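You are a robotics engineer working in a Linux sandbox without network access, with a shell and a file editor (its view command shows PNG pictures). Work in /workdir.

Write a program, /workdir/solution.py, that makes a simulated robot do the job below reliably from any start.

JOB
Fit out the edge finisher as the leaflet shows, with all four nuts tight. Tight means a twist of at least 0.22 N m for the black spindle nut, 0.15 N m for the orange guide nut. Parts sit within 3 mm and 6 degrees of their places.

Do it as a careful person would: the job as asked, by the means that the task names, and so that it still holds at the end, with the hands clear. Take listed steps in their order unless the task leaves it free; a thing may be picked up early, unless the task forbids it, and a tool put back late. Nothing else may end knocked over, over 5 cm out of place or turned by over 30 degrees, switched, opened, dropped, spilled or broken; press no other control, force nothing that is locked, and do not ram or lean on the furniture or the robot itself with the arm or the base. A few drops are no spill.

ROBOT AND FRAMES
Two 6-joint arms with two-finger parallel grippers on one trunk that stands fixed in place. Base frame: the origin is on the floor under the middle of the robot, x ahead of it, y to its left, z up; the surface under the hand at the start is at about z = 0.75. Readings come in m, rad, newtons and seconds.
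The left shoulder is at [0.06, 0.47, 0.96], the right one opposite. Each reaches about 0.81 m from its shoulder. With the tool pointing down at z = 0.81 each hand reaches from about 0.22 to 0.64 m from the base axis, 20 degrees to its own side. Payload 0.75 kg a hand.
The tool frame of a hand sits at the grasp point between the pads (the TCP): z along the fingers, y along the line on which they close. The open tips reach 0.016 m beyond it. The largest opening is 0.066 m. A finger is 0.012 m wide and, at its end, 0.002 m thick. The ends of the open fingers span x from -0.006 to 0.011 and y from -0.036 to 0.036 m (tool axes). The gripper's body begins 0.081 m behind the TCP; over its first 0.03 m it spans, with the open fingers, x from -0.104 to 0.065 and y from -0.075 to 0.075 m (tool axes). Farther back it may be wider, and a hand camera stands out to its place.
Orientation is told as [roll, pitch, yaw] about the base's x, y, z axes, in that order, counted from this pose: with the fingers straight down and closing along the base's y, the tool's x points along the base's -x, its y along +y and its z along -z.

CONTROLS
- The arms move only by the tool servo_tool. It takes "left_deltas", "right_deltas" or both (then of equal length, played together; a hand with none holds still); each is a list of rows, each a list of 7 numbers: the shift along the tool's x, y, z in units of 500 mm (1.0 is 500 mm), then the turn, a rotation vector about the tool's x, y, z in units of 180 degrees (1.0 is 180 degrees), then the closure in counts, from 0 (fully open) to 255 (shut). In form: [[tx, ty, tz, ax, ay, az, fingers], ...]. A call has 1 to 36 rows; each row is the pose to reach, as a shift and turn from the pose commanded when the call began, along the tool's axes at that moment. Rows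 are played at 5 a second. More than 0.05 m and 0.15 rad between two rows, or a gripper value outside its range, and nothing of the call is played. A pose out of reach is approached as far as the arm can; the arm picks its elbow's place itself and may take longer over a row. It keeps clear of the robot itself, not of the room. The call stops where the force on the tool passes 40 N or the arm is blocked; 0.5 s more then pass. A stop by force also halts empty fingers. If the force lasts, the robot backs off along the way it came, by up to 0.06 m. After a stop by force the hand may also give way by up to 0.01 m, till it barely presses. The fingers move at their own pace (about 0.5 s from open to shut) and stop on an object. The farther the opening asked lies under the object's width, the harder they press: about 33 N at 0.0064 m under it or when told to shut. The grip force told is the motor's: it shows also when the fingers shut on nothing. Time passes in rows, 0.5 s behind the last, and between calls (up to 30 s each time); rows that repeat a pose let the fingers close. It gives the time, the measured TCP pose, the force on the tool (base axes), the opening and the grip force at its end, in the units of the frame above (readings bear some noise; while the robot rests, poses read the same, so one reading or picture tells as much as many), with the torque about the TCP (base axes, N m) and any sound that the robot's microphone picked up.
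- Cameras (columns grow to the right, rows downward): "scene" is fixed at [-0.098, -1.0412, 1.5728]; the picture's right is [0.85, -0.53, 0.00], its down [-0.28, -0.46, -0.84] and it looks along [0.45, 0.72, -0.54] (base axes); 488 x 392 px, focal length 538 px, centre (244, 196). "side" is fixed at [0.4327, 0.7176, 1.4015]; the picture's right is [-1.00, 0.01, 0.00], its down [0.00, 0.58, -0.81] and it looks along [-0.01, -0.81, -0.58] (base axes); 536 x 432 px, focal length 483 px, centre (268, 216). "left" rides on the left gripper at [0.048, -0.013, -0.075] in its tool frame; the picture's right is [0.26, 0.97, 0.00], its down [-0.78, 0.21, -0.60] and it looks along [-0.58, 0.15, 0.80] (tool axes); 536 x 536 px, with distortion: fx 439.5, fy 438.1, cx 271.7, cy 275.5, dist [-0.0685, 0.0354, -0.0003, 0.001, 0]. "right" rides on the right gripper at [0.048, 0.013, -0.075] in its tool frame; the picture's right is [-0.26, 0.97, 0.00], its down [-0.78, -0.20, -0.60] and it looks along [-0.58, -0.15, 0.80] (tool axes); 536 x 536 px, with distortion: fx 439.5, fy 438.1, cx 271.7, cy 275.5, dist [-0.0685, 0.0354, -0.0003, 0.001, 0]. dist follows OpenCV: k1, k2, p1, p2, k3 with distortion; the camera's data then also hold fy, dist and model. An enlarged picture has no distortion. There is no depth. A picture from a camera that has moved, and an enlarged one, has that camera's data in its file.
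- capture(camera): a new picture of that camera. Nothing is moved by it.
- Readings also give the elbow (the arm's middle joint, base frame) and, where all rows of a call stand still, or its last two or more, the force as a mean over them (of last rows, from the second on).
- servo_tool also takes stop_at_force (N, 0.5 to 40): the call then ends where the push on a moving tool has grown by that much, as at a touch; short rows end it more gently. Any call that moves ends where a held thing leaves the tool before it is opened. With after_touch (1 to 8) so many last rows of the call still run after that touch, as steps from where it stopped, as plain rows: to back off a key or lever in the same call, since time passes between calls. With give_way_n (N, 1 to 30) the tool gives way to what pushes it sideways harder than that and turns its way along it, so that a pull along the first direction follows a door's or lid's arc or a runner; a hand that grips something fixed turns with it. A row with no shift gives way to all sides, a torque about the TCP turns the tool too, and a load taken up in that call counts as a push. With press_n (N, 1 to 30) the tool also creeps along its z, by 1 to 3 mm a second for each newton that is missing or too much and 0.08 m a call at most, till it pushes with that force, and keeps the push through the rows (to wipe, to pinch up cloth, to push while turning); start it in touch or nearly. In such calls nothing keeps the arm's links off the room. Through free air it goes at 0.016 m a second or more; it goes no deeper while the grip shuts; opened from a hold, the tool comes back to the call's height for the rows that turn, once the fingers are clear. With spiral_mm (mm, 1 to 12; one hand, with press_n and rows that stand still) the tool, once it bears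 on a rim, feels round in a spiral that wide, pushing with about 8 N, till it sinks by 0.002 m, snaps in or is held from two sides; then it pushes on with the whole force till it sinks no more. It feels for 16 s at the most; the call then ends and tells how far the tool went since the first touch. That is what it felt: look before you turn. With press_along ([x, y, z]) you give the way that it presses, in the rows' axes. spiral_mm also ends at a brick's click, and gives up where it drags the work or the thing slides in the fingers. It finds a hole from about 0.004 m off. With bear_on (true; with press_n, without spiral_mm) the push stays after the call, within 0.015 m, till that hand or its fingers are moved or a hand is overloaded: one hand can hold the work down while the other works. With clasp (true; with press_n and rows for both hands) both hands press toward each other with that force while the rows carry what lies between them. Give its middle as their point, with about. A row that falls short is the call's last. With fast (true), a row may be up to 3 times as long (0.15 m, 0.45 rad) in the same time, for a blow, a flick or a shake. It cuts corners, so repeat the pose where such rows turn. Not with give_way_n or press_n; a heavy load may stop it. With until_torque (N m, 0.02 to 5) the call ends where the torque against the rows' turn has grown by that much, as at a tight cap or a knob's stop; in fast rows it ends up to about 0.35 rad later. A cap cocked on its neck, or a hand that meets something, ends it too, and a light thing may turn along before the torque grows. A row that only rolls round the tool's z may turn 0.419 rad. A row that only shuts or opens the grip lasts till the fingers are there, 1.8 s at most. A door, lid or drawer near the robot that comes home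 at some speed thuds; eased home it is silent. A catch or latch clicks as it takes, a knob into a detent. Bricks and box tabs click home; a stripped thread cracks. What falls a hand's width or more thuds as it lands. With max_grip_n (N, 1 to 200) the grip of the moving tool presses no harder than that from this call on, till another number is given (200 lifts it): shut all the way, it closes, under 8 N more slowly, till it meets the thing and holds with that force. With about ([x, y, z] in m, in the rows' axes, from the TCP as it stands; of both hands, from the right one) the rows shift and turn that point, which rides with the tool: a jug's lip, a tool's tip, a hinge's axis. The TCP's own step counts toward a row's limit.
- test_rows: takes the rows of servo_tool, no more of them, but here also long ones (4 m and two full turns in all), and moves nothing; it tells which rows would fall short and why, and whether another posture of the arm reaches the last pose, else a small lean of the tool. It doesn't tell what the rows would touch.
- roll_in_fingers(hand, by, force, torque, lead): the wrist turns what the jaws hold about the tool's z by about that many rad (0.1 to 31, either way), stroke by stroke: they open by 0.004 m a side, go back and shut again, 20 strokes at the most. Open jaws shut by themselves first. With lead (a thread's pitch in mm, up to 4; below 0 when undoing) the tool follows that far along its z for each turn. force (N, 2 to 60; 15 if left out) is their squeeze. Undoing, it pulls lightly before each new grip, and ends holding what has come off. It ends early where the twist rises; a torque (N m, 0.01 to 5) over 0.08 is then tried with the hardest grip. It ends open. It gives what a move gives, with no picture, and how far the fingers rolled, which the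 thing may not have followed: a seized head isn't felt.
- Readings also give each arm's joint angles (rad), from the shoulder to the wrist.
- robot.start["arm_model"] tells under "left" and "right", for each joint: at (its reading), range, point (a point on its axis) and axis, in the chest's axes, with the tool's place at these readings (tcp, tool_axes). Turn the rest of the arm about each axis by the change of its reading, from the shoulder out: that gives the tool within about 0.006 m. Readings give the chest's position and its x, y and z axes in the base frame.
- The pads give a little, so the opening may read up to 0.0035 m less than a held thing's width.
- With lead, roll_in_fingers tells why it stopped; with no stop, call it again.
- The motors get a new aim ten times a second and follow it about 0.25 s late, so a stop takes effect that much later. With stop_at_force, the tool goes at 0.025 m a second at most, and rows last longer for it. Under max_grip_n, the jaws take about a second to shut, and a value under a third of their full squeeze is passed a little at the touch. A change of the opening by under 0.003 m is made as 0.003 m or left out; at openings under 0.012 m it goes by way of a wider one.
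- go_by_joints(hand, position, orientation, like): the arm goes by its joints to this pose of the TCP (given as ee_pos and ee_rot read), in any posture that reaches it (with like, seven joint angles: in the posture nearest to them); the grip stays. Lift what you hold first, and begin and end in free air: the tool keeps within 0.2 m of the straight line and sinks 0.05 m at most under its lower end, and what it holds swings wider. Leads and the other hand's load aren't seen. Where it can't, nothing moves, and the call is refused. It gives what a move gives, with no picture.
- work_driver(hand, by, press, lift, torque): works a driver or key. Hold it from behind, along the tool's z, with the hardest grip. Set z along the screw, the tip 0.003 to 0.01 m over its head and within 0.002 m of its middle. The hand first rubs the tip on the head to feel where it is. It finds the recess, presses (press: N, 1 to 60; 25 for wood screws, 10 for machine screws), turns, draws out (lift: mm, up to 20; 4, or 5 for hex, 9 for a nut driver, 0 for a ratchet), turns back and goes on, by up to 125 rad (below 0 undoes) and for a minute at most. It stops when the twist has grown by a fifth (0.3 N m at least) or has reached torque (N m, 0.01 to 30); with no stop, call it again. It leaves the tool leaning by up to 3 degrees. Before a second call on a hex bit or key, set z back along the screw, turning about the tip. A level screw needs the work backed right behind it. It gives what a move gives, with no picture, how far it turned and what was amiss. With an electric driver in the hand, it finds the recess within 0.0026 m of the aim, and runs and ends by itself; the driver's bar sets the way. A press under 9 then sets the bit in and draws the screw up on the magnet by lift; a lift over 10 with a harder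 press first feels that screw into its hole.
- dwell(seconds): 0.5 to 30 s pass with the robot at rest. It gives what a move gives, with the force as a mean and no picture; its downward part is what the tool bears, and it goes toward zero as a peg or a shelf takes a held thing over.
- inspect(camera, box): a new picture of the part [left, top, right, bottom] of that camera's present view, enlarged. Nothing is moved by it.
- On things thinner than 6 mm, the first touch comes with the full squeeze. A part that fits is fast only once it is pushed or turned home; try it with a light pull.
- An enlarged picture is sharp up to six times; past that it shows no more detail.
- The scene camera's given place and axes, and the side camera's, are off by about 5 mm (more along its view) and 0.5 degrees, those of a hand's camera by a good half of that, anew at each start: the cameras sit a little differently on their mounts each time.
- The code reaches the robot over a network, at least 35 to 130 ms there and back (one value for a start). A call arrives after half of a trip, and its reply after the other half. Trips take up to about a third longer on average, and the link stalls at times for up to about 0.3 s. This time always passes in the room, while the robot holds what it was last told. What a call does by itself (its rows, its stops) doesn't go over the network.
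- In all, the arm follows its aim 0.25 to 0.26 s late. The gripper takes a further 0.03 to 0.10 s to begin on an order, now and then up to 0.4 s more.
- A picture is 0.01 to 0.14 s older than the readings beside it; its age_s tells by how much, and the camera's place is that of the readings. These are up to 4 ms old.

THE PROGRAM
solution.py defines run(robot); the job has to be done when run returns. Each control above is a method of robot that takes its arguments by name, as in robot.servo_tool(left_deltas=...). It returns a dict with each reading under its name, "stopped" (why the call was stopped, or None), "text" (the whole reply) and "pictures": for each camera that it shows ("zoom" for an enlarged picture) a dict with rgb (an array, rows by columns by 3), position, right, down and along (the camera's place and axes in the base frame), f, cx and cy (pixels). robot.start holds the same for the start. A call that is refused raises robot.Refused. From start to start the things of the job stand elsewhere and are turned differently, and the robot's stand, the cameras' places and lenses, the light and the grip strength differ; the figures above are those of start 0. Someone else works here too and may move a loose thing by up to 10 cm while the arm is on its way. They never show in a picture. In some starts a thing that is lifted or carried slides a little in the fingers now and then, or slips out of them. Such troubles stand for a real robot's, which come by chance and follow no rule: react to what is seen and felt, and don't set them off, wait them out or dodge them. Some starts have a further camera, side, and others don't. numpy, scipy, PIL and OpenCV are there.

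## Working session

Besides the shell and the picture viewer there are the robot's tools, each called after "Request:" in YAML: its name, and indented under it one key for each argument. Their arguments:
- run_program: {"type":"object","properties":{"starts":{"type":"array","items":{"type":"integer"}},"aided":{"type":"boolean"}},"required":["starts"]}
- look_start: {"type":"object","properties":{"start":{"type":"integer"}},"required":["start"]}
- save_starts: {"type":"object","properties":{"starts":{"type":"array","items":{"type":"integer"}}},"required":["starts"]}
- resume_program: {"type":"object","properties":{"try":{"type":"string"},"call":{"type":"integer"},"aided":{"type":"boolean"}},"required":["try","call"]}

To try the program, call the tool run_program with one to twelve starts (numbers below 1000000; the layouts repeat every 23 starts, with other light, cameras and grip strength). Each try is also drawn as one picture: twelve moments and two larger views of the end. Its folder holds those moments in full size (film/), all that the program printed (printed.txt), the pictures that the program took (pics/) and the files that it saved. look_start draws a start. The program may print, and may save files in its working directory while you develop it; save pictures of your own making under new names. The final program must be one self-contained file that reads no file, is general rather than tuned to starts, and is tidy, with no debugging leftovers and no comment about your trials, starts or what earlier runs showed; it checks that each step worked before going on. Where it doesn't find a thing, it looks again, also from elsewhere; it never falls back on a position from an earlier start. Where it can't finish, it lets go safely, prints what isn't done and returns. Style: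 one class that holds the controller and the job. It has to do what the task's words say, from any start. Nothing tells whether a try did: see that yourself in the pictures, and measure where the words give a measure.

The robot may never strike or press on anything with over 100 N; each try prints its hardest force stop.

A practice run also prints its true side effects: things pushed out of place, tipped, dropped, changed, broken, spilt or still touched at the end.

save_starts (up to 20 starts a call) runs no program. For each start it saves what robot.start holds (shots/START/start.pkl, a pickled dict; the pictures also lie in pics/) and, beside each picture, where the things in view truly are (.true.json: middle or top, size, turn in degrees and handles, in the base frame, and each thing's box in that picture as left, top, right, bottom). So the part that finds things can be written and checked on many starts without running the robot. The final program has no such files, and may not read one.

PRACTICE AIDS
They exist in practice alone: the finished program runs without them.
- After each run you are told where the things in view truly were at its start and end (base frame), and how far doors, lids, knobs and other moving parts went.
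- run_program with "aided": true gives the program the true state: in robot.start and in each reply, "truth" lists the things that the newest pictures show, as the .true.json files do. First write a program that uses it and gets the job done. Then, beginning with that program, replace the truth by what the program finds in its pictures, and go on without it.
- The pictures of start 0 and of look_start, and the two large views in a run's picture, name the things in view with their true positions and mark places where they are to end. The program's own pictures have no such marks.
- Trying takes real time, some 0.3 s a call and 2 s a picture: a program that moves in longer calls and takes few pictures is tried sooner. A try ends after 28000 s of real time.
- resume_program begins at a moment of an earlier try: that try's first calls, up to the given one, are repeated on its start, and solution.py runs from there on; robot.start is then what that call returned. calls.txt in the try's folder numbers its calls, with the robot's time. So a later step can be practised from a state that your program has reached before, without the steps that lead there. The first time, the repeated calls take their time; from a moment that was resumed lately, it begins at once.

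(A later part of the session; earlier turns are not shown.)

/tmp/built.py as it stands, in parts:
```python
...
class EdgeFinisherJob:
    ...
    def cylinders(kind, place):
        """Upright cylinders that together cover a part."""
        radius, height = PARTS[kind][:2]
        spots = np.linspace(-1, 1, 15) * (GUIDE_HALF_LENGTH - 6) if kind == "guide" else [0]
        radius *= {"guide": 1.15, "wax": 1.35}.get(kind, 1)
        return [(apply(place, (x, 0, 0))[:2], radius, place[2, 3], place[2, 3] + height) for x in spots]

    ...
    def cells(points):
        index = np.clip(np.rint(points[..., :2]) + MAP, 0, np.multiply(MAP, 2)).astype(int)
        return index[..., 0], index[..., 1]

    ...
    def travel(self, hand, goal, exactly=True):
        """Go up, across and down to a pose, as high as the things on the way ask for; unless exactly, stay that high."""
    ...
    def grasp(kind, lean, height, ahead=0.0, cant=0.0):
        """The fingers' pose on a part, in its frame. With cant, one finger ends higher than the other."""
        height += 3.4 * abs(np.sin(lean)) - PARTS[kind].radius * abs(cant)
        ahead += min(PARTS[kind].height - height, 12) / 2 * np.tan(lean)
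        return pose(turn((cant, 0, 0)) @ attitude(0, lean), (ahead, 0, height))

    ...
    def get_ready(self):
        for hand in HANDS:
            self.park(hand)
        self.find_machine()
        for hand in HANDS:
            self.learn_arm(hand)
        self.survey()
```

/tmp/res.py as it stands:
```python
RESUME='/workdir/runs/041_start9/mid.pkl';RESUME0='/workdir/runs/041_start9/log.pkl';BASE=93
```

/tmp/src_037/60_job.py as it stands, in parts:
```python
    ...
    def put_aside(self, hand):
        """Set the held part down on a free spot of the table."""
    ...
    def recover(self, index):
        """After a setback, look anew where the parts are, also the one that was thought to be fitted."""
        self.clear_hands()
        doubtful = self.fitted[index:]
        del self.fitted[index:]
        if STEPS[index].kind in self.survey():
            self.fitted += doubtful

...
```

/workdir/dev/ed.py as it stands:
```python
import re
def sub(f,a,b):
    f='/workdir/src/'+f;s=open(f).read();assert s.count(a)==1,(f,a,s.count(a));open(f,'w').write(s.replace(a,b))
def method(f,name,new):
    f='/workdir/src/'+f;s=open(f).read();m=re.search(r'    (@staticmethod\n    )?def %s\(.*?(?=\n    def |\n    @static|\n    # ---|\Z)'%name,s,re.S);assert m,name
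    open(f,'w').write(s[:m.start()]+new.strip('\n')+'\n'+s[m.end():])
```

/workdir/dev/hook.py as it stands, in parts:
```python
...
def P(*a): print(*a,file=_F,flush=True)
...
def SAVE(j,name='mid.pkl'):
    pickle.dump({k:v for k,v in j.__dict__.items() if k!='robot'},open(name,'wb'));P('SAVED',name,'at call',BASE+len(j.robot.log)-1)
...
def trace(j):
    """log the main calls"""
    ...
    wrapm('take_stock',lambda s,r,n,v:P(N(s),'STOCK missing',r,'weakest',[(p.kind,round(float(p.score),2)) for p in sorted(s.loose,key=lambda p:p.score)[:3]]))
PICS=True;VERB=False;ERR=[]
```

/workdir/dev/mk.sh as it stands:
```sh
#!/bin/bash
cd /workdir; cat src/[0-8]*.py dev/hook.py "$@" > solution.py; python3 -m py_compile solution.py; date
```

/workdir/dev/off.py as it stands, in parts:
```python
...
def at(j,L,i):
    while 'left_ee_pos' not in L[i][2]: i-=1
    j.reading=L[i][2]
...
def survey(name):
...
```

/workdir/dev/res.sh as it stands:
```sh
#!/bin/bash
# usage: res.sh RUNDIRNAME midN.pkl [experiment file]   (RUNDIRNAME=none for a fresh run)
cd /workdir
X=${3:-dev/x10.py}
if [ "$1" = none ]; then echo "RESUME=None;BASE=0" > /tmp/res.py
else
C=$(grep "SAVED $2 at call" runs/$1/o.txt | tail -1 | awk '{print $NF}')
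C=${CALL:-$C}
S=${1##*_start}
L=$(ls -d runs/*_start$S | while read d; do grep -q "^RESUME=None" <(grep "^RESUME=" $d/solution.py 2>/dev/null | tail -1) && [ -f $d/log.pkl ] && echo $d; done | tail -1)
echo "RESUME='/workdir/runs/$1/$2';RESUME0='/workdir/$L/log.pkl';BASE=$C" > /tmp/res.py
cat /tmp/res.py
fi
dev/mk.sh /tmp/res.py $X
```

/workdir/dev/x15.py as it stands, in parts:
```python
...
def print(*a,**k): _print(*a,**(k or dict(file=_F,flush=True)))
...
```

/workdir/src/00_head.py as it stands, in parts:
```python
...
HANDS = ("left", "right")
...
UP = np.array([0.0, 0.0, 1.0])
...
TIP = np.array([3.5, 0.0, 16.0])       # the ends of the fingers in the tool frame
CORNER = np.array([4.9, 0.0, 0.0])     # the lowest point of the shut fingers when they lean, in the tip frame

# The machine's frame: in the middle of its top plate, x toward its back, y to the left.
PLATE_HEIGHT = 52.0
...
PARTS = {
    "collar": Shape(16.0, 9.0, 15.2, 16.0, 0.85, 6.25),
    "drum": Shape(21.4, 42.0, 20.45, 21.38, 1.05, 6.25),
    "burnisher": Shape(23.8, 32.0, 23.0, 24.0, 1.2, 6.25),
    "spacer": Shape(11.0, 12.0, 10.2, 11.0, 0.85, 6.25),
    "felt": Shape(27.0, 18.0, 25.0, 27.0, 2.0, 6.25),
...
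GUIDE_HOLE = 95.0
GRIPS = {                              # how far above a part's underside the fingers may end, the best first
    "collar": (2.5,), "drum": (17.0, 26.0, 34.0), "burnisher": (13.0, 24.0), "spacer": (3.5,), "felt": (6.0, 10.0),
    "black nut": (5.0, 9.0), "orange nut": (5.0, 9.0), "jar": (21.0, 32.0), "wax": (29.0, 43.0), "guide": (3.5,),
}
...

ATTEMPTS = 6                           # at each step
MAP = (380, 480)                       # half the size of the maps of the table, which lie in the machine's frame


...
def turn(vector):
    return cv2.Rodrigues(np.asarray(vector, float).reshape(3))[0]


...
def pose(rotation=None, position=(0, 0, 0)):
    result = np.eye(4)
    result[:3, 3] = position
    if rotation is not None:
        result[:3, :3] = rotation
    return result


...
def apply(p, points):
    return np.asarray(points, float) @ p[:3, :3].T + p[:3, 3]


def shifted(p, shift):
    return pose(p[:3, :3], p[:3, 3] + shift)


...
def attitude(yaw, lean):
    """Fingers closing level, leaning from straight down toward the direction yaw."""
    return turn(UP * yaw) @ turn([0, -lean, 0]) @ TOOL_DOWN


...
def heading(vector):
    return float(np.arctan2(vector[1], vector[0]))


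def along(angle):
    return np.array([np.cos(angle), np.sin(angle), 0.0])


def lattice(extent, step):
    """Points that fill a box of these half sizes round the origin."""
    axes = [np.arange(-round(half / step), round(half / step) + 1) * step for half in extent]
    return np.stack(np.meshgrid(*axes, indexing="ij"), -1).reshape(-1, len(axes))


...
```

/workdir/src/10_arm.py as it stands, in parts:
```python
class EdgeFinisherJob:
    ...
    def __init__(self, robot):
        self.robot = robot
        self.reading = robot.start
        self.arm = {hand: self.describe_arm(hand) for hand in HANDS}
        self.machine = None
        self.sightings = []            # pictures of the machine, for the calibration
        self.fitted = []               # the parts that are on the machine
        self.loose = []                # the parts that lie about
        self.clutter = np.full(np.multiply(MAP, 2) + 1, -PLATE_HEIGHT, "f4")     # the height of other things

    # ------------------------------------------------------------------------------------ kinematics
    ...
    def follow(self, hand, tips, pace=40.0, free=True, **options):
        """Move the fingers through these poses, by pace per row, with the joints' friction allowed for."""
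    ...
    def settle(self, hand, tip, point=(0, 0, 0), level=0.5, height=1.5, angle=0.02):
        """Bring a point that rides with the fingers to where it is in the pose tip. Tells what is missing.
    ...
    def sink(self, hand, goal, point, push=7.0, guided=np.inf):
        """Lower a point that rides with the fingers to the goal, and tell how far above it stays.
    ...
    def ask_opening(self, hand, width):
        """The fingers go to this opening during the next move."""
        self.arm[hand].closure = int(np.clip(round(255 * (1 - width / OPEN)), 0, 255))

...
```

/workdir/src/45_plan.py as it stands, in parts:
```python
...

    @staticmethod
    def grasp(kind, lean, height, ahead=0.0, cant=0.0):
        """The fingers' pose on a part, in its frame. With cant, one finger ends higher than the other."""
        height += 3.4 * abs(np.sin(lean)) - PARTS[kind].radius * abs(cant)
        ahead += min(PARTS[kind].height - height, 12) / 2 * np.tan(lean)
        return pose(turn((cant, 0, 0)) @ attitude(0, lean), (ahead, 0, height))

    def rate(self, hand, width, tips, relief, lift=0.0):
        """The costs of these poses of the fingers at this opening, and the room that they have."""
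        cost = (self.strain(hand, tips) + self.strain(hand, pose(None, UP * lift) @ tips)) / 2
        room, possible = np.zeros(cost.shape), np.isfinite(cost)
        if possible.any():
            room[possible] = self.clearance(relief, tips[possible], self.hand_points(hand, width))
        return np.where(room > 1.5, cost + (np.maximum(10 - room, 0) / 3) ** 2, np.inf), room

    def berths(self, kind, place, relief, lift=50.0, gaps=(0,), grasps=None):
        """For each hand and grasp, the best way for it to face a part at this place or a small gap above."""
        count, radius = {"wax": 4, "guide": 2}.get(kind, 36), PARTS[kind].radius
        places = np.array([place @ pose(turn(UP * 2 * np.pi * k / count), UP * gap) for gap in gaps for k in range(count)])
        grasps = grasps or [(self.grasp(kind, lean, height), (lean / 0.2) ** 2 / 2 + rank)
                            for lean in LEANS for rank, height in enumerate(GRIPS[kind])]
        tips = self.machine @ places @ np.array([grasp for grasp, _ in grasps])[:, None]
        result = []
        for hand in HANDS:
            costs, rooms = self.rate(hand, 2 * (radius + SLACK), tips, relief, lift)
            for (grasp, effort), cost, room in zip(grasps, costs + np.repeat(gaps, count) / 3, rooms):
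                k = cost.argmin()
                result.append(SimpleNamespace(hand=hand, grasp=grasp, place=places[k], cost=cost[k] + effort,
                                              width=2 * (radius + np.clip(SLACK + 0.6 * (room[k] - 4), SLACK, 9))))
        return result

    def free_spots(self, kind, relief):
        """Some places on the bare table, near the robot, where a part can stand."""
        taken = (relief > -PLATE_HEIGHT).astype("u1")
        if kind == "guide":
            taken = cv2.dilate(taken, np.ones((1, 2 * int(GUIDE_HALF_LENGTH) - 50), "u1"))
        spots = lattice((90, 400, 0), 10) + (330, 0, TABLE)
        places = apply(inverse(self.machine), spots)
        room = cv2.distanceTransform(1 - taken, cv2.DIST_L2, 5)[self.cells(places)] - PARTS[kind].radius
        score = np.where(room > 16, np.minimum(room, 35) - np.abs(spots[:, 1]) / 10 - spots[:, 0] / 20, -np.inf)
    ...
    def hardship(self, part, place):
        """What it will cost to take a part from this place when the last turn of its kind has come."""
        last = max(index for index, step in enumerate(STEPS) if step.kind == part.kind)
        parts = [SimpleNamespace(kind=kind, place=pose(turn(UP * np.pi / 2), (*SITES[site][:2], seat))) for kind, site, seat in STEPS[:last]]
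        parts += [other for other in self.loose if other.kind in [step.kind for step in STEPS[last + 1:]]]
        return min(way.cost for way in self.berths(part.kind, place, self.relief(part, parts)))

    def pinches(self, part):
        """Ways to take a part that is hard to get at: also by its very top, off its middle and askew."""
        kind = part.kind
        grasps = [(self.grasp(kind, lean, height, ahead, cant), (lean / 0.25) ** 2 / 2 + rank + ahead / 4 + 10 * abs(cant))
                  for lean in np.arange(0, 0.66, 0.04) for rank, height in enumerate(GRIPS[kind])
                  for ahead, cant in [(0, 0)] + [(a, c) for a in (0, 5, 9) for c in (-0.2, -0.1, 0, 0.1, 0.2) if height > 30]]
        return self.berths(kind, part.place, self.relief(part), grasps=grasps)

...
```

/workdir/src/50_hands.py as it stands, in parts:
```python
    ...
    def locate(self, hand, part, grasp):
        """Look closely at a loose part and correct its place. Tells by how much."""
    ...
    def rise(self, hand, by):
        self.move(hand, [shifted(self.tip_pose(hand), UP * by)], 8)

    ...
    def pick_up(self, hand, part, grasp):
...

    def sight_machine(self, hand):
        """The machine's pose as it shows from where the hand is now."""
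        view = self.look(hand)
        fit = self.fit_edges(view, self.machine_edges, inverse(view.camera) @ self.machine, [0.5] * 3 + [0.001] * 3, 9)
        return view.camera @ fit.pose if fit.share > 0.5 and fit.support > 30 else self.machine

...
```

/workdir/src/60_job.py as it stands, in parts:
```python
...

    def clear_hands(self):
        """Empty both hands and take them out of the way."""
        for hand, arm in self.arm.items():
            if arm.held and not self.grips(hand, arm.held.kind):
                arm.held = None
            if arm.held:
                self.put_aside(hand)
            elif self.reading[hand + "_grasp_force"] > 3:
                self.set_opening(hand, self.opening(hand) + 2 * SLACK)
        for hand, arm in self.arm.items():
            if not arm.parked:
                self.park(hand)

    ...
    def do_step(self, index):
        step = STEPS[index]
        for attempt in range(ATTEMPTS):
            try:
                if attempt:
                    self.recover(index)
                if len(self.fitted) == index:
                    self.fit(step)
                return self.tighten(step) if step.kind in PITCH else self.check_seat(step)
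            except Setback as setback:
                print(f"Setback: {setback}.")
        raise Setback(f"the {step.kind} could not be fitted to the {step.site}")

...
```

```bash
cd /workdir/dev; cat off.py; cat > /tmp/e.py <<'EOF'
from ed import *
sub('00_head.py','''CORNER = np.array([4.9, 0.0, 0.0])     # the lowest point of the shut fingers when they lean, in the tip frame
''','''FINGER_END = np.array([4.9, 2.2, 0.0]) # the half sizes of the shut fingers' end
''')
sub('00_head.py','"jar": (21.0, 32.0)','"jar": (21.0, 34.0)')
sub('00_head.py','''ATTEMPTS = 6                           # at each step
''','''ATTEMPTS = 6                           # at each step
RESCUES = 16                           # how often parts may be moved to handier places
''')
sub('10_arm.py','''        self.loose = []                # the parts that lie about
''','''        self.loose = []                # the parts that lie about
        self.rescues = 0
''')
sub('45_plan.py','''                  for lean in np.arange(0, 0.66, 0.04) for rank, height in enumerate(GRIPS[kind])
                  for ahead, cant in [(0, 0)] + [(a, c) for a in (0, 5, 9) for c in (-0.2, -0.1, 0, 0.1, 0.2) if height > 30]]''',
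'''                  for lean in np.arange(0, 0.7, 0.03) for rank, height in enumerate(GRIPS[kind])
                  for ahead in ((0, 5, 9) if height > 30 else (0,)) for cant in lattice([0.3 * (height > 30)], 0.1)[:, 0]]''')
method('45_plan.py','drags','''
    @staticmethod
    def lowest_corner(tip):
        return -np.sign(tip[2, :3].round(6)) * FINGER_END

    def drags(self, part):
        """Ways to pull a part along the table, with a corner of the shut fingers in its hole, to where it is easy to take."""
        def trail(place, shift):
            front = apply(place, hole) + shift
            return pose(turn(UP * heading(front - apply(place, -hole))), front) @ pose(None, -hole)

        def gap(place):
            return min(free[self.cells(centre)] - radius for centre, radius, *_ in self.cylinders(part.kind, place))

        hole, relief = np.array([GUIDE_HOLE * (part.kind == "guide"), 0, 0]), self.relief(part)
        free = cv2.distanceTransform((relief == -PLATE_HEIGHT).astype("u1"), cv2.DIST_L2, 5)
        angles = lattice((3.1, 0.35, 1), 0.05) if False else np.array([(yaw, lean, roll) for yaw in np.arange(0, 6.25, 0.1)
                           for lean in np.arange(0.35, 1.06, 0.05) for roll in (-1, -0.5, 0, 0.5, 1)])
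        grasps = [pose(attitude(yaw, lean) @ turn(UP * roll), hole + UP * (PARTS[part.kind].height - 3)) for yaw, lean, roll in angles]
        grasps = np.array([grasp @ pose(None, -self.lowest_corner(grasp)) for grasp in grasps])
        efforts = (np.maximum(angles[:, 1] - 0.6, 0) / 0.15) ** 2 + np.abs(angles[:, 2])
        ways = []
        for place in (part.place, part.place @ pose(turn(UP * np.pi)))[:1 + hole.any()]:
            for hand in HANDS:
                costs = self.rate(hand, 0, self.machine @ place @ grasps, relief, 30)[0] + efforts
                best = costs.argsort()[:min(np.isfinite(costs).sum(), 30)]
                for angle in np.arange(0, 6.2, np.pi / 12) if len(best) else ():
                    costs = efforts[best]
                    for length in range(0, 201, 20):
                        shift = length * along(angle)
                        tips = self.machine @ shifted(place, shift) @ grasps[best]
                        costs = np.maximum(costs, self.rate(hand, 0, tips, relief)[0] + efforts[best])
                        if np.isinf(costs.min()) or gap(trail(place, shift)) < min(gap(place) + length / 8, 8) - 1:
                            break
                        if length >= 40 and (left := self.hardship(part, trail(place, shift))) < np.inf:
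                            ways.append(SimpleNamespace(hand=hand, grasp=grasps[best[costs.argmin()]], place=place, width=0,
                                                        shift=shift, cost=costs.min() + length / 80 + left))
        return ways
'''.replace('''lattice((3.1, 0.35, 1), 0.05) if False else ''',''))
sub('50_hands.py','''    def sight_machine(self, hand):''','''    def drag(self, part, way):
        """Put a corner of the shut fingers in a part's hole and pull the part along the table."""
        hand, tip = way.hand, self.machine @ part.place @ way.grasp
        corner = self.lowest_corner(tip)
        self.travel(hand, shifted(tip, UP * 20))
        self.settle(hand, shifted(tip, UP * 7), corner, level=0.7)
        tip = shifted(tip, UP * (self.sink(hand, apply(tip, corner) - 3 * UP, corner, 6, 6.3) - 8))
        self.follow(hand, [tip, shifted(tip, self.machine[:3, :3] @ way.shift)], pace=5, free=False)
        self.rise(hand, 25)

    def sight_machine(self, hand):''')
sub('60_job.py','''    def clear_hands(self):''','''    def rescue(self, part, way):
        """Take a part from where it is hard to get at."""
        part.place = way.place
        self.ask_opening(way.hand, way.width)
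        if self.locate(way.hand, part, way.grasp) > 3:
            return
        if way.width:
            self.pick_up(way.hand, part, way.grasp)
            self.put_aside(way.hand)
        else:
            self.drag(part, way)
            self.survey()

    def prepare(self):
        """Move the parts that would be hard to take later on, while the machine still leaves room for that."""
        while self.rescues < RESCUES and (rescue := next(filter(None, map(self.plan_rescue, self.loose)), None)):
            self.rescues += 1
            try:
                self.rescue(*rescue)
            except Setback as setback:
                print(f"Setback: {setback}.")
                self.clear_hands()
                self.survey()

    def clear_hands(self):''')
sub('60_job.py','''                if attempt:
                    self.recover(index)
''','''                if attempt:
                    self.recover(index)
                if attempt or not index:
                    self.prepare()
''')
EOF
python3 /tmp/e.py 2>&1 || (cp /tmp/e.py e_tmp.py && python3 e_tmp.py); cd ..; dev/res.sh none x; cd dev; (python3 p5.py 0 1 2 5 7 > /tmp/a.txt 2>&1 &) ; python3 p5.py 8 9 10 11; sleep 5; cat /tmp/a.txt
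```

```text
import sys,pickle,glob,types,numpy as np,cv2,time,json
sys.path.insert(0,'/workdir/dev')
from mont import mont
np.set_printoptions(linewidth=200,suppress=True,precision=2)
_src=''.join(open(f).read() for f in sorted(glob.glob('/workdir/src/[0-8]*.py')))
open('/tmp/built.py','w').write(_src)
exec(compile(_src,'/tmp/built.py','exec'))
def job(start):
    return EdgeFinisherJob(SimpleNamespace(start=start,Refused=Exception))
def shot(s): return pickle.load(open(f'/workdir/shots/{s}/start.pkl','rb'))
def rdir(r): return glob.glob(f'/workdir/runs/{r:03d}_*')[0] if isinstance(r,int) else f'/workdir/runs/{r}'
def runlog(r): return pickle.load(open(rdir(r)+'/log.pkl','rb'))
def runstate(r): return pickle.load(open(rdir(r)+'/state.pkl','rb'))
def overlay(j,view,rel,edges,scale=1):
    pts,tan,pol=edges(inverse(rel)[:3,3]);seen,px,n=j.project_edges(view,rel,pts,tan);ok=j.in_sight(view,seen,px)
    im=cv2.resize(view.rgb.astype('u1'),None,fx=scale,fy=scale,interpolation=cv2.INTER_CUBIC)
    for p in px[ok]: cv2.circle(im,tuple(((p+.5)*scale).astype(int).tolist()),1,(0,255,0),-1)
    return im
def at(j,L,i):
    while 'left_ee_pos' not in L[i][2]: i-=1
    j.reading=L[i][2]
NAMES={'steel collar':'collar','sanding drum':'drum','grooved burnisher':'burnisher','brass spacer':'spacer','felt buff':'felt','strap guide':'guide','beeswax stick':'wax','little gum jar':'jar','black spindle nut':'black nut','orange guide nut':'orange nut'}
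def survey(name):
    d=f'/workdir/runs/{name}/';L=pickle.load(open(d+'log.pkl','rb'));j=job(L[0][2]);st=pickle.load(open(d+'state.pkl','rb'))
    for h,a in st.pop('arm').items(): j.arm[h].__dict__.update(a.__dict__)
    j.__dict__.update(st)
    vs=[]
    for o in pickle.load(open(d+'views.pkl','rb')):
        v=j.make_view(o.hand,o.picture);v.hand,v.tool,v.angles,v.camera,v.blocked,v.tag=o.hand,o.tool,o.angles,o.camera,o.blocked,o.tag;vs.append(v)
    T=[(NAMES[t['name']],np.array(t['centre'])*1000,np.radians(t['yaw'])) for t in L[0][2]['truth'] if t['name'] in NAMES]
    return j,vs,T
Traceback (most recent call last):
  File "/tmp/e.py", line 1, in <module>
    from ed import *
ModuleNotFoundError: No module named 'ed'
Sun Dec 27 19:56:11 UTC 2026
8 hard: [('orange nut', [115.0, -93.0], inf)]
    orange nut right cost 20.2 lean 1.00 head 1.49 cant 0.00 [ 0.2  2.6 17.1] room [1.52] DRAG [-21. -77.   0.] 2s
   left [] 1s
9 hard: [('spacer', [156.0, -51.0], inf), ('guide', [-114.0, 55.0], inf)]
    spacer right cost 9.4 lean 0.60 head 0.80 cant 0.48 [ 4.7  0.6 11.5] room [10.44] DRAG [  31. -116.    0.] 3s
    guide left cost 0.8 lean 0.40 head -1.07 cant 0.00 [99.   2.2 10.9] room [11.52] DRAG [-39. -10.   0.] 5s
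   left [] 1s
10 hard: [('collar', [116.0, -112.0], inf), ('jar', [110.0, -3.0], inf)]
    collar right cost 3.3 lean 0.65 head 1.59 cant 0.00 [-0.1  3.9  9. ] room [9.32] DRAG [ 21. -77.   0.] 2s
    jar right cost 10.2 lean 0.54 head 0.68 cant 0.20 [11.1  0.  32.4] room [7.12]  1s
      to [-203.  101.] 0.1
   left [] 1s
11 hard: [('orange nut', [122.0, -46.0], inf)]
    orange nut left cost 2.6 lean 0.50 head -1.38 cant -0.23 [ 1.3 -4.5 15.6] room [9.32] DRAG [16. 58.  0.] 3s
   left [] 2s
```

```bash
sleep 15; cat /tmp/a.txt; cd /workdir; ls runs/041_start0; cat dev/x14.py; grep -n SAVED runs/041_start*/o.txt
```

```text
0 hard: [('collar', [134.0, 41.0], inf)]
    collar right cost 4.4 lean 0.55 head 1.11 cant 0.25 [2.4 3.9 8.8] room [8.44] DRAG [ 30. -52.   0.] 3s
   left [] 2s
1 hard: [('jar', [120.0, 122.0], 12.2), ('guide', [-123.0, -100.0], inf), ('felt', [119.0, -106.0], 6.2)]
    jar left cost 5.5 lean 0.49 head -0.63 cant -0.30 [ 2.   0.  30.3] room [10.52]  1s
      to [-175.   58.] 0.0
    guide left cost 1.2 lean 0.40 head -1.22 cant 0.00 [90.6 -1.2 10.9] room [20.] DRAG [-42. -42.   0.] 6s
   left [('felt', 6.2)] 2s
2 hard: [('orange nut', [145.0, -54.0], inf)]
    orange nut right cost 5.2 lean 0.55 head 0.80 cant 0.44 [ 4.8  0.7 15.4] room [12.44] DRAG [  -0. -180.    0.] 3s
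   left [] 2s
5 hard: [('guide', [-123.0, 9.0], 13.4)]
    guide left cost 0.8 lean 0.35 head -1.10 cant 0.00 [98.5  3.  10.7] room [20.] DRAG [-35. -20.   0.] 5s
   left [] 2s
7 hard: [('guide', [-117.0, -104.0], inf), ('black nut', [130.0, -86.0], inf), ('jar', [102.0, -2.0], inf)]
    guide left cost 0.7 lean 0.50 head -1.22 cant 0.00 [99.   1.7 11.3] room [16.62] DRAG [-35. -20.   0.] 6s
    black nut right cost 17.6 lean 0.60 head 1.19 cant 0.27 [ 2.  4. 16.] room [9.44] DRAG [ 35. -20.   0.] 2s
    black nut right cost 5.5 lean 0.57 head 1.04 cant 0.00 [ 1.7  0.  10.8] room [8.11]  2s
      to [-196.  130.] 0.1
    jar left cost 7.0 lean 0.29 head -0.53 cant -0.10 [ 9.9  0.  33.3] room [8.32]  1s
      to [-204. -150.] 0.0
   left [] 2s
calls.txt
film
film.png
log.pkl
mid.pkl
o.txt
pics
printed.txt
solution.py
state.pkl
views.pkl
_print=print
def print(*a,**k): _print(*a,**(k or dict(file=_F,flush=True)))
def experiment(j,rec):
    global PICS
    PICS=False
    trace(j)
    C=EdgeFinisherJob;ts=C.take_stock
    def take_stock(s,views):
        pickle.dump([SimpleNamespace(hand=v.hand,picture=v.picture,tool=v.tool,angles=v.angles,camera=v.camera,blocked=v.blocked,tag='survey') for v in views],open('views.pkl','wb'))
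        return ts(s,views)
    C.take_stock=take_stock
    j.get_ready();SAVE(j)
runs/041_start0/o.txt:2:SAVED mid.pkl at call 97
runs/041_start1/o.txt:3:SAVED mid.pkl at call 97
runs/041_start10/o.txt:5:SAVED mid.pkl at call 93
runs/041_start11/o.txt:4:SAVED mid.pkl at call 93
runs/041_start2/o.txt:4:SAVED mid.pkl at call 93
runs/041_start3/o.txt:3:SAVED mid.pkl at call 93
runs/041_start5/o.txt:8:SAVED mid.pkl at call 93
runs/041_start7/o.txt:2:SAVED mid.pkl at call 93
runs/041_start8/o.txt:5:SAVED mid.pkl at call 93
runs/041_start9/o.txt:4:SAVED mid.pkl at call 93
```

```bash
cd /workdir; python3 - <<'EOF'
s=open('dev/hook.py').read()
s=s.replace("PICS=True;VERB","""    rs=C.rescue
    def rescue(s,p,w):
        tip=s.machine@w.place@w.grasp
        P(N(s),'RESCUE',p.kind,w.hand,'at',p.place[:2,3].round(),'cost %.1f lean %.2f head %.2f cant %.2f'%(w.cost,np.arccos(-tip[2,2]),heading(tip[:,2]),tip[2,1]),'DRAG %s'%w.shift.round() if not w.width else 'PINCH %s'%w.grasp[:3,3].round(1))
        rs(s,p,w)
        P(N(s),'  now',[q.place[:2,3].round() for q in s.loose if q.kind==p.kind])
    C.rescue=rescue
PICS=True;VERB""")
open('dev/hook.py','w').write(s)
EOF
cat > dev/x16.py <<'EOF'
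_print=print
def print(*a,**k): _print(*a,**(k or dict(file=_F,flush=True)))
def experiment(j,rec):
    trace(j)
    if not RESUME: j.get_ready();SAVE(j)
    j.prepare();SAVE(j,'mid0.pkl')
    P('left',[(p.kind,round(float(h),1)) for p in j.loose if (h:=j.hardship(p,p.place))>4])
EOF
dev/res.sh none x dev/x16.py
```

```text
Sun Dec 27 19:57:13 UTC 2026
```

Request:
run_program:
  starts: [0,1,2,7,8,9,10,11]
  aided: true

```text
start 0: the program ran to its end; ended at 897 s after 473 calls; force stops 0; side effects: none; picture: runs/043_start0/film.png
truly, at the start (base frame, m): steel collar middle [0.509, 0.185, 0.754], turned -93.0 degrees; sanding drum middle [0.276, 0.052, 0.771], turned 106.0 degrees; steel collar middle [0.579, -0.049, 0.756], turned 102.0 degrees; steel collar middle [0.371, -0.328, 0.754], turned -95.0 degrees; grooved burnisher middle [0.589, -0.168, 0.766], turned -120.0 degrees; brass spacer middle [0.285, -0.271, 0.756], turned 144.0 degrees; felt buff middle [0.444, -0.327, 0.759], turned -75.0 degrees; steel collar middle [0.526, -0.358, 0.754], turned -43.0 degrees; strap guide middle [0.269, -0.113, 0.756], turned -102.0 degrees; beeswax stick middle [0.569, -0.259, 0.777], turned -6.0 degrees; little gum jar middle [0.566, 0.211, 0.77], turned 136.0 degrees; black spindle nut middle [0.492, 0.259, 0.758], turned 11.0 degrees; orange guide nut middle [0.283, 0.206, 0.758], turned -2.0 degrees; black spindle nut middle [0.34, -0.211, 0.758], turned -92.0 degrees; orange guide nut middle [0.583, -0.39, 0.758], turned -62.0 degrees; care tray middle [0.396, 0.4, 0.764], turned -90.0 degrees
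truly, at the end (base frame, m): steel collar middle [0.509, 0.185, 0.754], turned -93.0 degrees; sanding drum middle [0.276, 0.052, 0.771], turned 106.0 degrees; steel collar middle [0.605, -0.094, 0.754], turned 109.0 degrees; steel collar middle [0.371, -0.328, 0.754], turned -95.0 degrees; grooved burnisher middle [0.589, -0.168, 0.766], turned -120.0 degrees; brass spacer middle [0.285, -0.271, 0.756], turned 144.0 degrees; felt buff middle [0.444, -0.327, 0.759], turned -75.0 degrees; steel collar middle [0.526, -0.358, 0.754], turned -43.0 degrees; strap guide middle [0.269, -0.113, 0.756], turned -102.0 degrees; beeswax stick middle [0.569, -0.259, 0.777], turned -6.0 degrees; little gum jar middle [0.566, 0.211, 0.77], turned 136.0 degrees; black spindle nut middle [0.492, 0.259, 0.758], turned 11.0 degrees; orange guide nut middle [0.283, 0.206, 0.758], turned -2.0 degrees; black spindle nut middle [0.34, -0.211, 0.758], turned -92.0 degrees; orange guide nut middle [0.583, -0.39, 0.758], turned -62.0 degrees; care tray middle [0.396, 0.4, 0.764], turned -90.0 degrees

start 1: the program ran to its end; ended at 293 s after 166 calls; force stops 0; side effects: fin gum is still touched; fin gum does not stay where it was left; picture: runs/043_start1/film.png
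truly, at the start (base frame, m): steel collar middle [0.339, -0.002, 0.754], turned -149.0 degrees; sanding drum middle [0.455, 0.131, 0.771], turned -166.0 degrees; steel collar middle [0.569, 0.1, 0.754], turned -122.0 degrees; steel collar middle [0.242, -0.1, 0.754], turned 177.0 degrees; grooved burnisher middle [0.522, -0.35, 0.766], turned -177.0 degrees; brass spacer middle [0.537, -0.293, 0.756], turned 63.0 degrees; felt buff middle [0.564, -0.196, 0.759], turned 145.0 degrees; steel collar middle [0.313, -0.364, 0.754], turned 7.0 degrees; strap guide middle [0.323, -0.19, 0.756], turned 96.0 degrees; beeswax stick middle [0.587, -0.124, 0.777], turned -175.0 degrees; little gum jar middle [0.564, 0.033, 0.77], turned -61.0 degrees; black spindle nut middle [0.231, 0.026, 0.758], turned -8.0 degrees; orange guide nut middle [0.401, 0.245, 0.758], turned -111.0 degrees; black spindle nut middle [0.237, -0.221, 0.758], turned 135.0 degrees; orange guide nut middle [0.425, -0.298, 0.758], turned 9.0 degrees; scrap tray middle [0.395, -0.533, 0.763], turned -90.0 degrees
truly, at the end (base frame, m): steel collar middle [0.339, -0.002, 0.754], turned -149.0 degrees; sanding drum middle [0.455, 0.131, 0.771], turned -166.0 degrees; steel collar middle [0.569, 0.1, 0.754], turned -122.0 degrees; steel collar middle [0.242, -0.1, 0.754], turned 177.0 degrees; grooved burnisher middle [0.522, -0.35, 0.766], turned -177.0 degrees; brass spacer middle [0.537, -0.293, 0.756], turned 63.0 degrees; felt buff middle [0.564, -0.196, 0.759], turned 145.0 degrees; steel collar middle [0.313, -0.364, 0.754], turned 7.0 degrees; strap guide middle [0.303, -0.169, 0.756], turned 103.0 degrees; beeswax stick middle [0.587, -0.124, 0.777], turned -175.0 degrees; little gum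 jar middle [0.279, -0.012, 0.788], turned -123.0 degrees; black spindle nut middle [0.231, 0.026, 0.758], turned -8.0 degrees; orange guide nut middle [0.401, 0.245, 0.758], turned -111.0 degrees; black spindle nut middle [0.237, -0.221, 0.758], turned 135.0 degrees; orange guide nut middle [0.425, -0.298, 0.758], turned 9.0 degrees; scrap tray middle [0.395, -0.533, 0.763], turned -90.0 degrees

start 2: the program ran to its end; ended at 233 s after 142 calls; force stops 0; side effects: none; picture: runs/043_start2/film.png
truly, at the start (base frame, m): steel collar middle [0.445, 0.175, 0.754], turned -101.0 degrees; sanding drum middle [0.281, -0.046, 0.771], turned 179.0 degrees; steel collar middle [0.633, 0.206, 0.754], turned 88.0 degrees; steel collar middle [0.29, -0.277, 0.754], turned -57.0 degrees; grooved burnisher middle [0.361, -0.289, 0.766], turned -93.0 degrees; brass spacer middle [0.431, -0.242, 0.756], turned 135.0 degrees; felt buff middle [0.582, -0.222, 0.759], turned -11.0 degrees; steel collar middle [0.344, -0.365, 0.754], turned -161.0 degrees; strap guide middle [0.361, -0.036, 0.756], turned -100.0 degrees; beeswax stick middle [0.661, -0.324, 0.777], turned -84.0 degrees; little gum jar middle [0.359, 0.196, 0.77], turned 101.0 degrees; black spindle nut middle [0.585, 0.176, 0.758], turned -90.0 degrees; orange guide nut middle [0.27, 0.295, 0.758], turned 48.0 degrees; black spindle nut middle [0.607, -0.301, 0.758], turned -96.0 degrees; orange guide nut middle [0.64, -0.093, 0.758], turned 117.0 degrees; scrap tray middle [0.445, -0.483, 0.763], turned -90.0 degrees
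truly, at the end (base frame, m): steel collar middle [0.445, 0.175, 0.754], turned -101.0 degrees; sanding drum middle [0.281, -0.046, 0.771], turned 179.0 degrees; steel collar middle [0.633, 0.206, 0.754], turned 88.0 degrees; steel collar middle [0.29, -0.277, 0.754], turned -57.0 degrees; grooved burnisher middle [0.361, -0.289, 0.766], turned -93.0 degrees; brass spacer middle [0.431, -0.242, 0.756], turned 135.0 degrees; felt buff middle [0.582, -0.222, 0.759], turned -11.0 degrees; steel collar middle [0.344, -0.365, 0.754], turned -161.0 degrees; strap guide middle [0.361, -0.036, 0.756], turned -100.0 degrees; beeswax stick middle [0.661, -0.324, 0.777], turned -84.0 degrees; little gum jar middle [0.359, 0.196, 0.77], turned 101.0 degrees; black spindle nut middle [0.585, 0.176, 0.758], turned -90.0 degrees; orange guide nut middle [0.27, 0.295, 0.758], turned 48.0 degrees; black spindle nut middle [0.607, -0.301, 0.758], turned -96.0 degrees; orange guide nut middle [0.641, -0.27, 0.758], turned 114.0 degrees; care tray middle [0.446, 0.45, 0.764], turned -90.0 degrees

start 7: the program ran to its end; ended at 439 s after 250 calls; force stops 0; side effects: none; picture: runs/043_start7/film.png
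truly, at the start (base frame, m): steel collar middle [0.279, 0.129, 0.754], turned -57.0 degrees; sanding drum middle [0.433, 0.325, 0.771], turned 91.0 degrees; steel collar middle [0.251, 0.297, 0.754], turned -71.0 degrees; steel collar middle [0.245, -0.04, 0.754], turned 104.0 degrees; grooved burnisher middle [0.581, -0.095, 0.766], turned -16.0 degrees; brass spacer middle [0.248, -0.133, 0.756], turned -9.0 degrees; felt buff middle [0.441, -0.155, 0.759], turned -147.0 degrees; steel collar middle [0.363, -0.231, 0.754], turned -84.0 degrees; strap guide middle [0.329, -0.044, 0.756], turned -93.0 degrees; beeswax stick middle [0.53, -0.167, 0.777], turned 6.0 degrees; little gum jar middle [0.548, 0.057, 0.77], turned 164.0 degrees; black spindle nut middle [0.307, 0.401, 0.758], turned -28.0 degrees; orange guide nut middle [0.324, 0.342, 0.758], turned -139.0 degrees; black spindle nut middle [0.575, -0.027, 0.758], turned -86.0 degrees; orange guide nut middle [0.507, -0.233, 0.758], turned -148.0 degrees; care tray middle [0.396, 0.55, 0.764], turned -90.0 degrees
truly, at the end (base frame, m): steel collar middle [0.279, 0.129, 0.754], turned -57.0 degrees; sanding drum middle [0.433, 0.325, 0.771], turned 91.0 degrees; steel collar middle [0.251, 0.297, 0.754], turned -71.0 degrees; steel collar middle [0.245, -0.04, 0.754], turned 104.0 degrees; grooved burnisher middle [0.581, -0.095, 0.766], turned -16.0 degrees; brass spacer middle [0.248, -0.133, 0.756], turned -9.0 degrees; felt buff middle [0.441, -0.155, 0.759], turned -147.0 degrees; steel collar middle [0.363, -0.231, 0.754], turned -84.0 degrees; strap guide middle [0.3, -0.081, 0.756], turned -104.0 degrees; beeswax stick middle [0.53, -0.167, 0.777], turned 6.0 degrees; little gum jar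 middle [0.252, 0.028, 0.77], turned 114.0 degrees; black spindle nut middle [0.307, 0.401, 0.758], turned -28.0 degrees; orange guide nut middle [0.324, 0.342, 0.758], turned -139.0 degrees; black spindle nut middle [0.251, 0.193, 0.758], turned -67.0 degrees; orange guide nut middle [0.507, -0.233, 0.758], turned -148.0 degrees; green casket middle [0.428, -0.57, 0.792], turned -90.0 degrees

start 8: the program ran to its end; ended at 969 s after 514 calls; force stops 0; side effects: none; picture: runs/043_start8/film.png
truly, at the start (base frame, m): steel collar middle [0.329, 0.382, 0.754], turned -159.0 degrees; sanding drum middle [0.481, 0.267, 0.771], turned -17.0 degrees; steel collar middle [0.364, 0.31, 0.754], turned 123.0 degrees; steel collar middle [0.384, 0.111, 0.754], turned 87.0 degrees; grooved burnisher middle [0.461, -0.169, 0.766], turned 91.0 degrees; brass spacer middle [0.571, -0.158, 0.756], turned -10.0 degrees; felt buff middle [0.327, -0.216, 0.759], turned -135.0 degrees; steel collar middle [0.327, -0.013, 0.754], turned -102.0 degrees; strap guide middle [0.267, -0.015, 0.756], turned -94.0 degrees; beeswax stick middle [0.393, -0.051, 0.777], turned 77.0 degrees; little gum jar middle [0.662, 0.321, 0.77], turned 68.0 degrees; black spindle nut middle [0.618, 0.204, 0.758], turned -45.0 degrees; orange guide nut middle [0.345, 0.201, 0.758], turned 38.0 degrees; black spindle nut middle [0.633, -0.18, 0.758], turned -71.0 degrees; orange guide nut middle [0.607, -0.033, 0.758], turned 4.0 degrees
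truly, at the end (base frame, m): steel collar middle [0.329, 0.382, 0.754], turned -159.0 degrees; sanding drum middle [0.481, 0.267, 0.771], turned -17.0 degrees; steel collar middle [0.364, 0.31, 0.754], turned 123.0 degrees; steel collar middle [0.384, 0.111, 0.754], turned 87.0 degrees; grooved burnisher middle [0.461, -0.169, 0.766], turned 91.0 degrees; brass spacer middle [0.571, -0.158, 0.756], turned -10.0 degrees; felt buff middle [0.327, -0.216, 0.759], turned -135.0 degrees; steel collar middle [0.327, -0.013, 0.754], turned -102.0 degrees; strap guide middle [0.267, -0.015, 0.756], turned -94.0 degrees; beeswax stick middle [0.393, -0.051, 0.777], turned 77.0 degrees; little gum jar middle [0.662, 0.321, 0.77], turned 68.0 degrees; black spindle nut middle [0.618, 0.204, 0.758], turned -45.0 degrees; orange guide nut middle [0.345, 0.201, 0.758], turned 38.0 degrees; black spindle nut middle [0.633, -0.18, 0.758], turned -71.0 degrees; orange guide nut middle [0.61, -0.029, 0.758], turned 10.0 degrees; leaflet middle [0.78, 0.065, 0.883], turned -92.0 degrees

start 9: the program ran to its end; ended at 329 s after 196 calls; force stops 0; side effects: none; picture: runs/043_start9/film.png
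truly, at the start (base frame, m): steel collar middle [0.293, 0.194, 0.754], turned -12.0 degrees; sanding drum middle [0.497, 0.19, 0.771], turned -60.0 degrees; steel collar middle [0.444, 0.108, 0.754], turned -104.0 degrees; steel collar middle [0.59, -0.252, 0.754], turned -128.0 degrees; grooved burnisher middle [0.504, -0.343, 0.766], turned 162.0 degrees; brass spacer middle [0.653, -0.09, 0.756], turned 160.0 degrees; felt buff middle [0.35, -0.298, 0.759], turned 159.0 degrees; steel collar middle [0.302, -0.055, 0.754], turned -139.0 degrees; strap guide middle [0.38, 0.015, 0.756], turned 90.0 degrees; beeswax stick middle [0.277, -0.22, 0.777], turned 13.0 degrees; little gum jar middle [0.611, 0.194, 0.77], turned -133.0 degrees; black spindle nut middle [0.478, 0.283, 0.758], turned 22.0 degrees; orange guide nut middle [0.38, 0.165, 0.758], turned -47.0 degrees; black spindle nut middle [0.388, -0.185, 0.758], turned 17.0 degrees; orange guide nut middle [0.711, -0.296, 0.758], turned 25.0 degrees; care tray middle [0.446, 0.45, 0.764], turned -90.0 degrees
truly, at the end (base frame, m): steel collar middle [0.293, 0.194, 0.754], turned -12.0 degrees; sanding drum middle [0.497, 0.19, 0.771], turned -60.0 degrees; steel collar middle [0.444, 0.108, 0.754], turned -104.0 degrees; steel collar middle [0.59, -0.252, 0.754], turned -128.0 degrees; grooved burnisher middle [0.504, -0.343, 0.766], turned 162.0 degrees; brass spacer middle [0.685, -0.201, 0.756], turned 157.0 degrees; felt buff middle [0.35, -0.298, 0.759], turned 159.0 degrees; steel collar middle [0.302, -0.055, 0.754], turned -139.0 degrees; strap guide middle [0.359, 0.002, 0.756], turned 81.0 degrees; beeswax stick middle [0.277, -0.22, 0.777], turned 13.0 degrees; little gum jar middle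 [0.611, 0.194, 0.77], turned -133.0 degrees; black spindle nut middle [0.478, 0.283, 0.758], turned 22.0 degrees; orange guide nut middle [0.38, 0.165, 0.758], turned -47.0 degrees; black spindle nut middle [0.388, -0.185, 0.758], turned 17.0 degrees; orange guide nut middle [0.711, -0.296, 0.758], turned 25.0 degrees; care tray middle [0.446, 0.45, 0.764], turned -90.0 degrees

start 10: the program ran to its end; ended at 335 s after 195 calls; force stops 0; side effects: fin gum is still touched; picture: runs/043_start10/film.png
truly, at the start (base frame, m): steel collar middle [0.342, 0.283, 0.754], turned -97.0 degrees; sanding drum middle [0.374, -0.151, 0.771], turned 61.0 degrees; steel collar middle [0.581, 0.23, 0.754], turned -47.0 degrees; steel collar middle [0.611, -0.152, 0.754], turned -178.0 degrees; grooved burnisher middle [0.38, -0.312, 0.766], turned 134.0 degrees; brass spacer middle [0.392, -0.006, 0.756], turned -10.0 degrees; felt buff middle [0.568, -0.247, 0.759], turned -171.0 degrees; steel collar middle [0.383, -0.082, 0.754], turned -159.0 degrees; strap guide middle [0.33, 0.137, 0.756], turned 109.0 degrees; beeswax stick middle [0.283, -0.272, 0.777], turned 132.0 degrees; little gum jar middle [0.605, -0.043, 0.77], turned -113.0 degrees; black spindle nut middle [0.652, 0.266, 0.758], turned -77.0 degrees; orange guide nut middle [0.47, 0.157, 0.758], turned 160.0 degrees; black spindle nut middle [0.583, -0.327, 0.758], turned -28.0 degrees; orange guide nut middle [0.424, -0.213, 0.758], turned -172.0 degrees
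truly, at the end (base frame, m): steel collar middle [0.342, 0.283, 0.754], turned -97.0 degrees; sanding drum middle [0.374, -0.151, 0.771], turned 61.0 degrees; steel collar middle [0.581, 0.23, 0.754], turned -47.0 degrees; steel collar middle [0.612, -0.209, 0.754], turned -176.0 degrees; grooved burnisher middle [0.38, -0.312, 0.766], turned 134.0 degrees; brass spacer middle [0.392, -0.006, 0.756], turned -10.0 degrees; felt buff middle [0.568, -0.247, 0.759], turned -171.0 degrees; steel collar middle [0.383, -0.082, 0.754], turned -159.0 degrees; strap guide middle [0.33, 0.137, 0.756], turned 109.0 degrees; beeswax stick middle [0.283, -0.272, 0.777], turned 132.0 degrees; little gum jar middle [0.29, 0.06, 0.786], turned -65.0 degrees; black spindle nut middle [0.652, 0.266, 0.758], turned -77.0 degrees; orange guide nut middle [0.47, 0.157, 0.758], turned 160.0 degrees; black spindle nut middle [0.583, -0.327, 0.758], turned -28.0 degrees; orange guide nut middle [0.424, -0.213, 0.758], turned -172.0 degrees; care tray middle [0.446, 0.45, 0.764], turned -90.0 degrees

start 11: the program ran to its end; ended at 222 s after 138 calls; force stops 0; side effects: none; picture: runs/043_start11/film.png
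truly, at the start (base frame, m): steel collar middle [0.579, 0.302, 0.754], turned -127.0 degrees; sanding drum middle [0.37, 0.337, 0.771], turned -1.0 degrees; steel collar middle [0.563, 0.225, 0.754], turned -77.0 degrees; steel collar middle [0.384, -0.053, 0.754], turned -147.0 degrees; grooved burnisher middle [0.28, 0.004, 0.766], turned 97.0 degrees; brass spacer middle [0.493, -0.123, 0.756], turned -148.0 degrees; felt buff middle [0.357, -0.149, 0.759], turned -160.0 degrees; steel collar middle [0.249, -0.19, 0.754], turned 125.0 degrees; strap guide middle [0.244, 0.211, 0.756], turned 86.0 degrees; beeswax stick middle [0.456, -0.063, 0.777], turned -137.0 degrees; little gum jar middle [0.575, 0.385, 0.77], turned 12.0 degrees; black spindle nut middle [0.309, 0.078, 0.758], turned 62.0 degrees; orange guide nut middle [0.585, 0.165, 0.758], turned 30.0 degrees; black spindle nut middle [0.577, -0.051, 0.758], turned -108.0 degrees; orange guide nut middle [0.567, 0.065, 0.758], turned -71.0 degrees; scrap tray middle [0.395, -0.333, 0.763], turned -90.0 degrees
truly, at the end (base frame, m): steel collar middle [0.579, 0.302, 0.754], turned -127.0 degrees; sanding drum middle [0.37, 0.337, 0.771], turned -1.0 degrees; steel collar middle [0.563, 0.225, 0.754], turned -77.0 degrees; steel collar middle [0.384, -0.053, 0.754], turned -147.0 degrees; grooved burnisher middle [0.28, 0.004, 0.766], turned 97.0 degrees; brass spacer middle [0.493, -0.123, 0.756], turned -148.0 degrees; felt buff middle [0.357, -0.149, 0.759], turned -160.0 degrees; steel collar middle [0.249, -0.19, 0.754], turned 125.0 degrees; strap guide middle [0.244, 0.211, 0.756], turned 86.0 degrees; beeswax stick middle [0.456, -0.063, 0.777], turned -137.0 degrees; little gum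 jar middle [0.575, 0.385, 0.77], turned 12.0 degrees; black spindle nut middle [0.309, 0.078, 0.758], turned 62.0 degrees; orange guide nut middle [0.585, 0.165, 0.758], turned 30.0 degrees; black spindle nut middle [0.577, -0.051, 0.758], turned -108.0 degrees; orange guide nut middle [0.582, 0.121, 0.758], turned -74.0 degrees; care tray middle [0.396, 0.6, 0.764], turned -90.0 degrees
```

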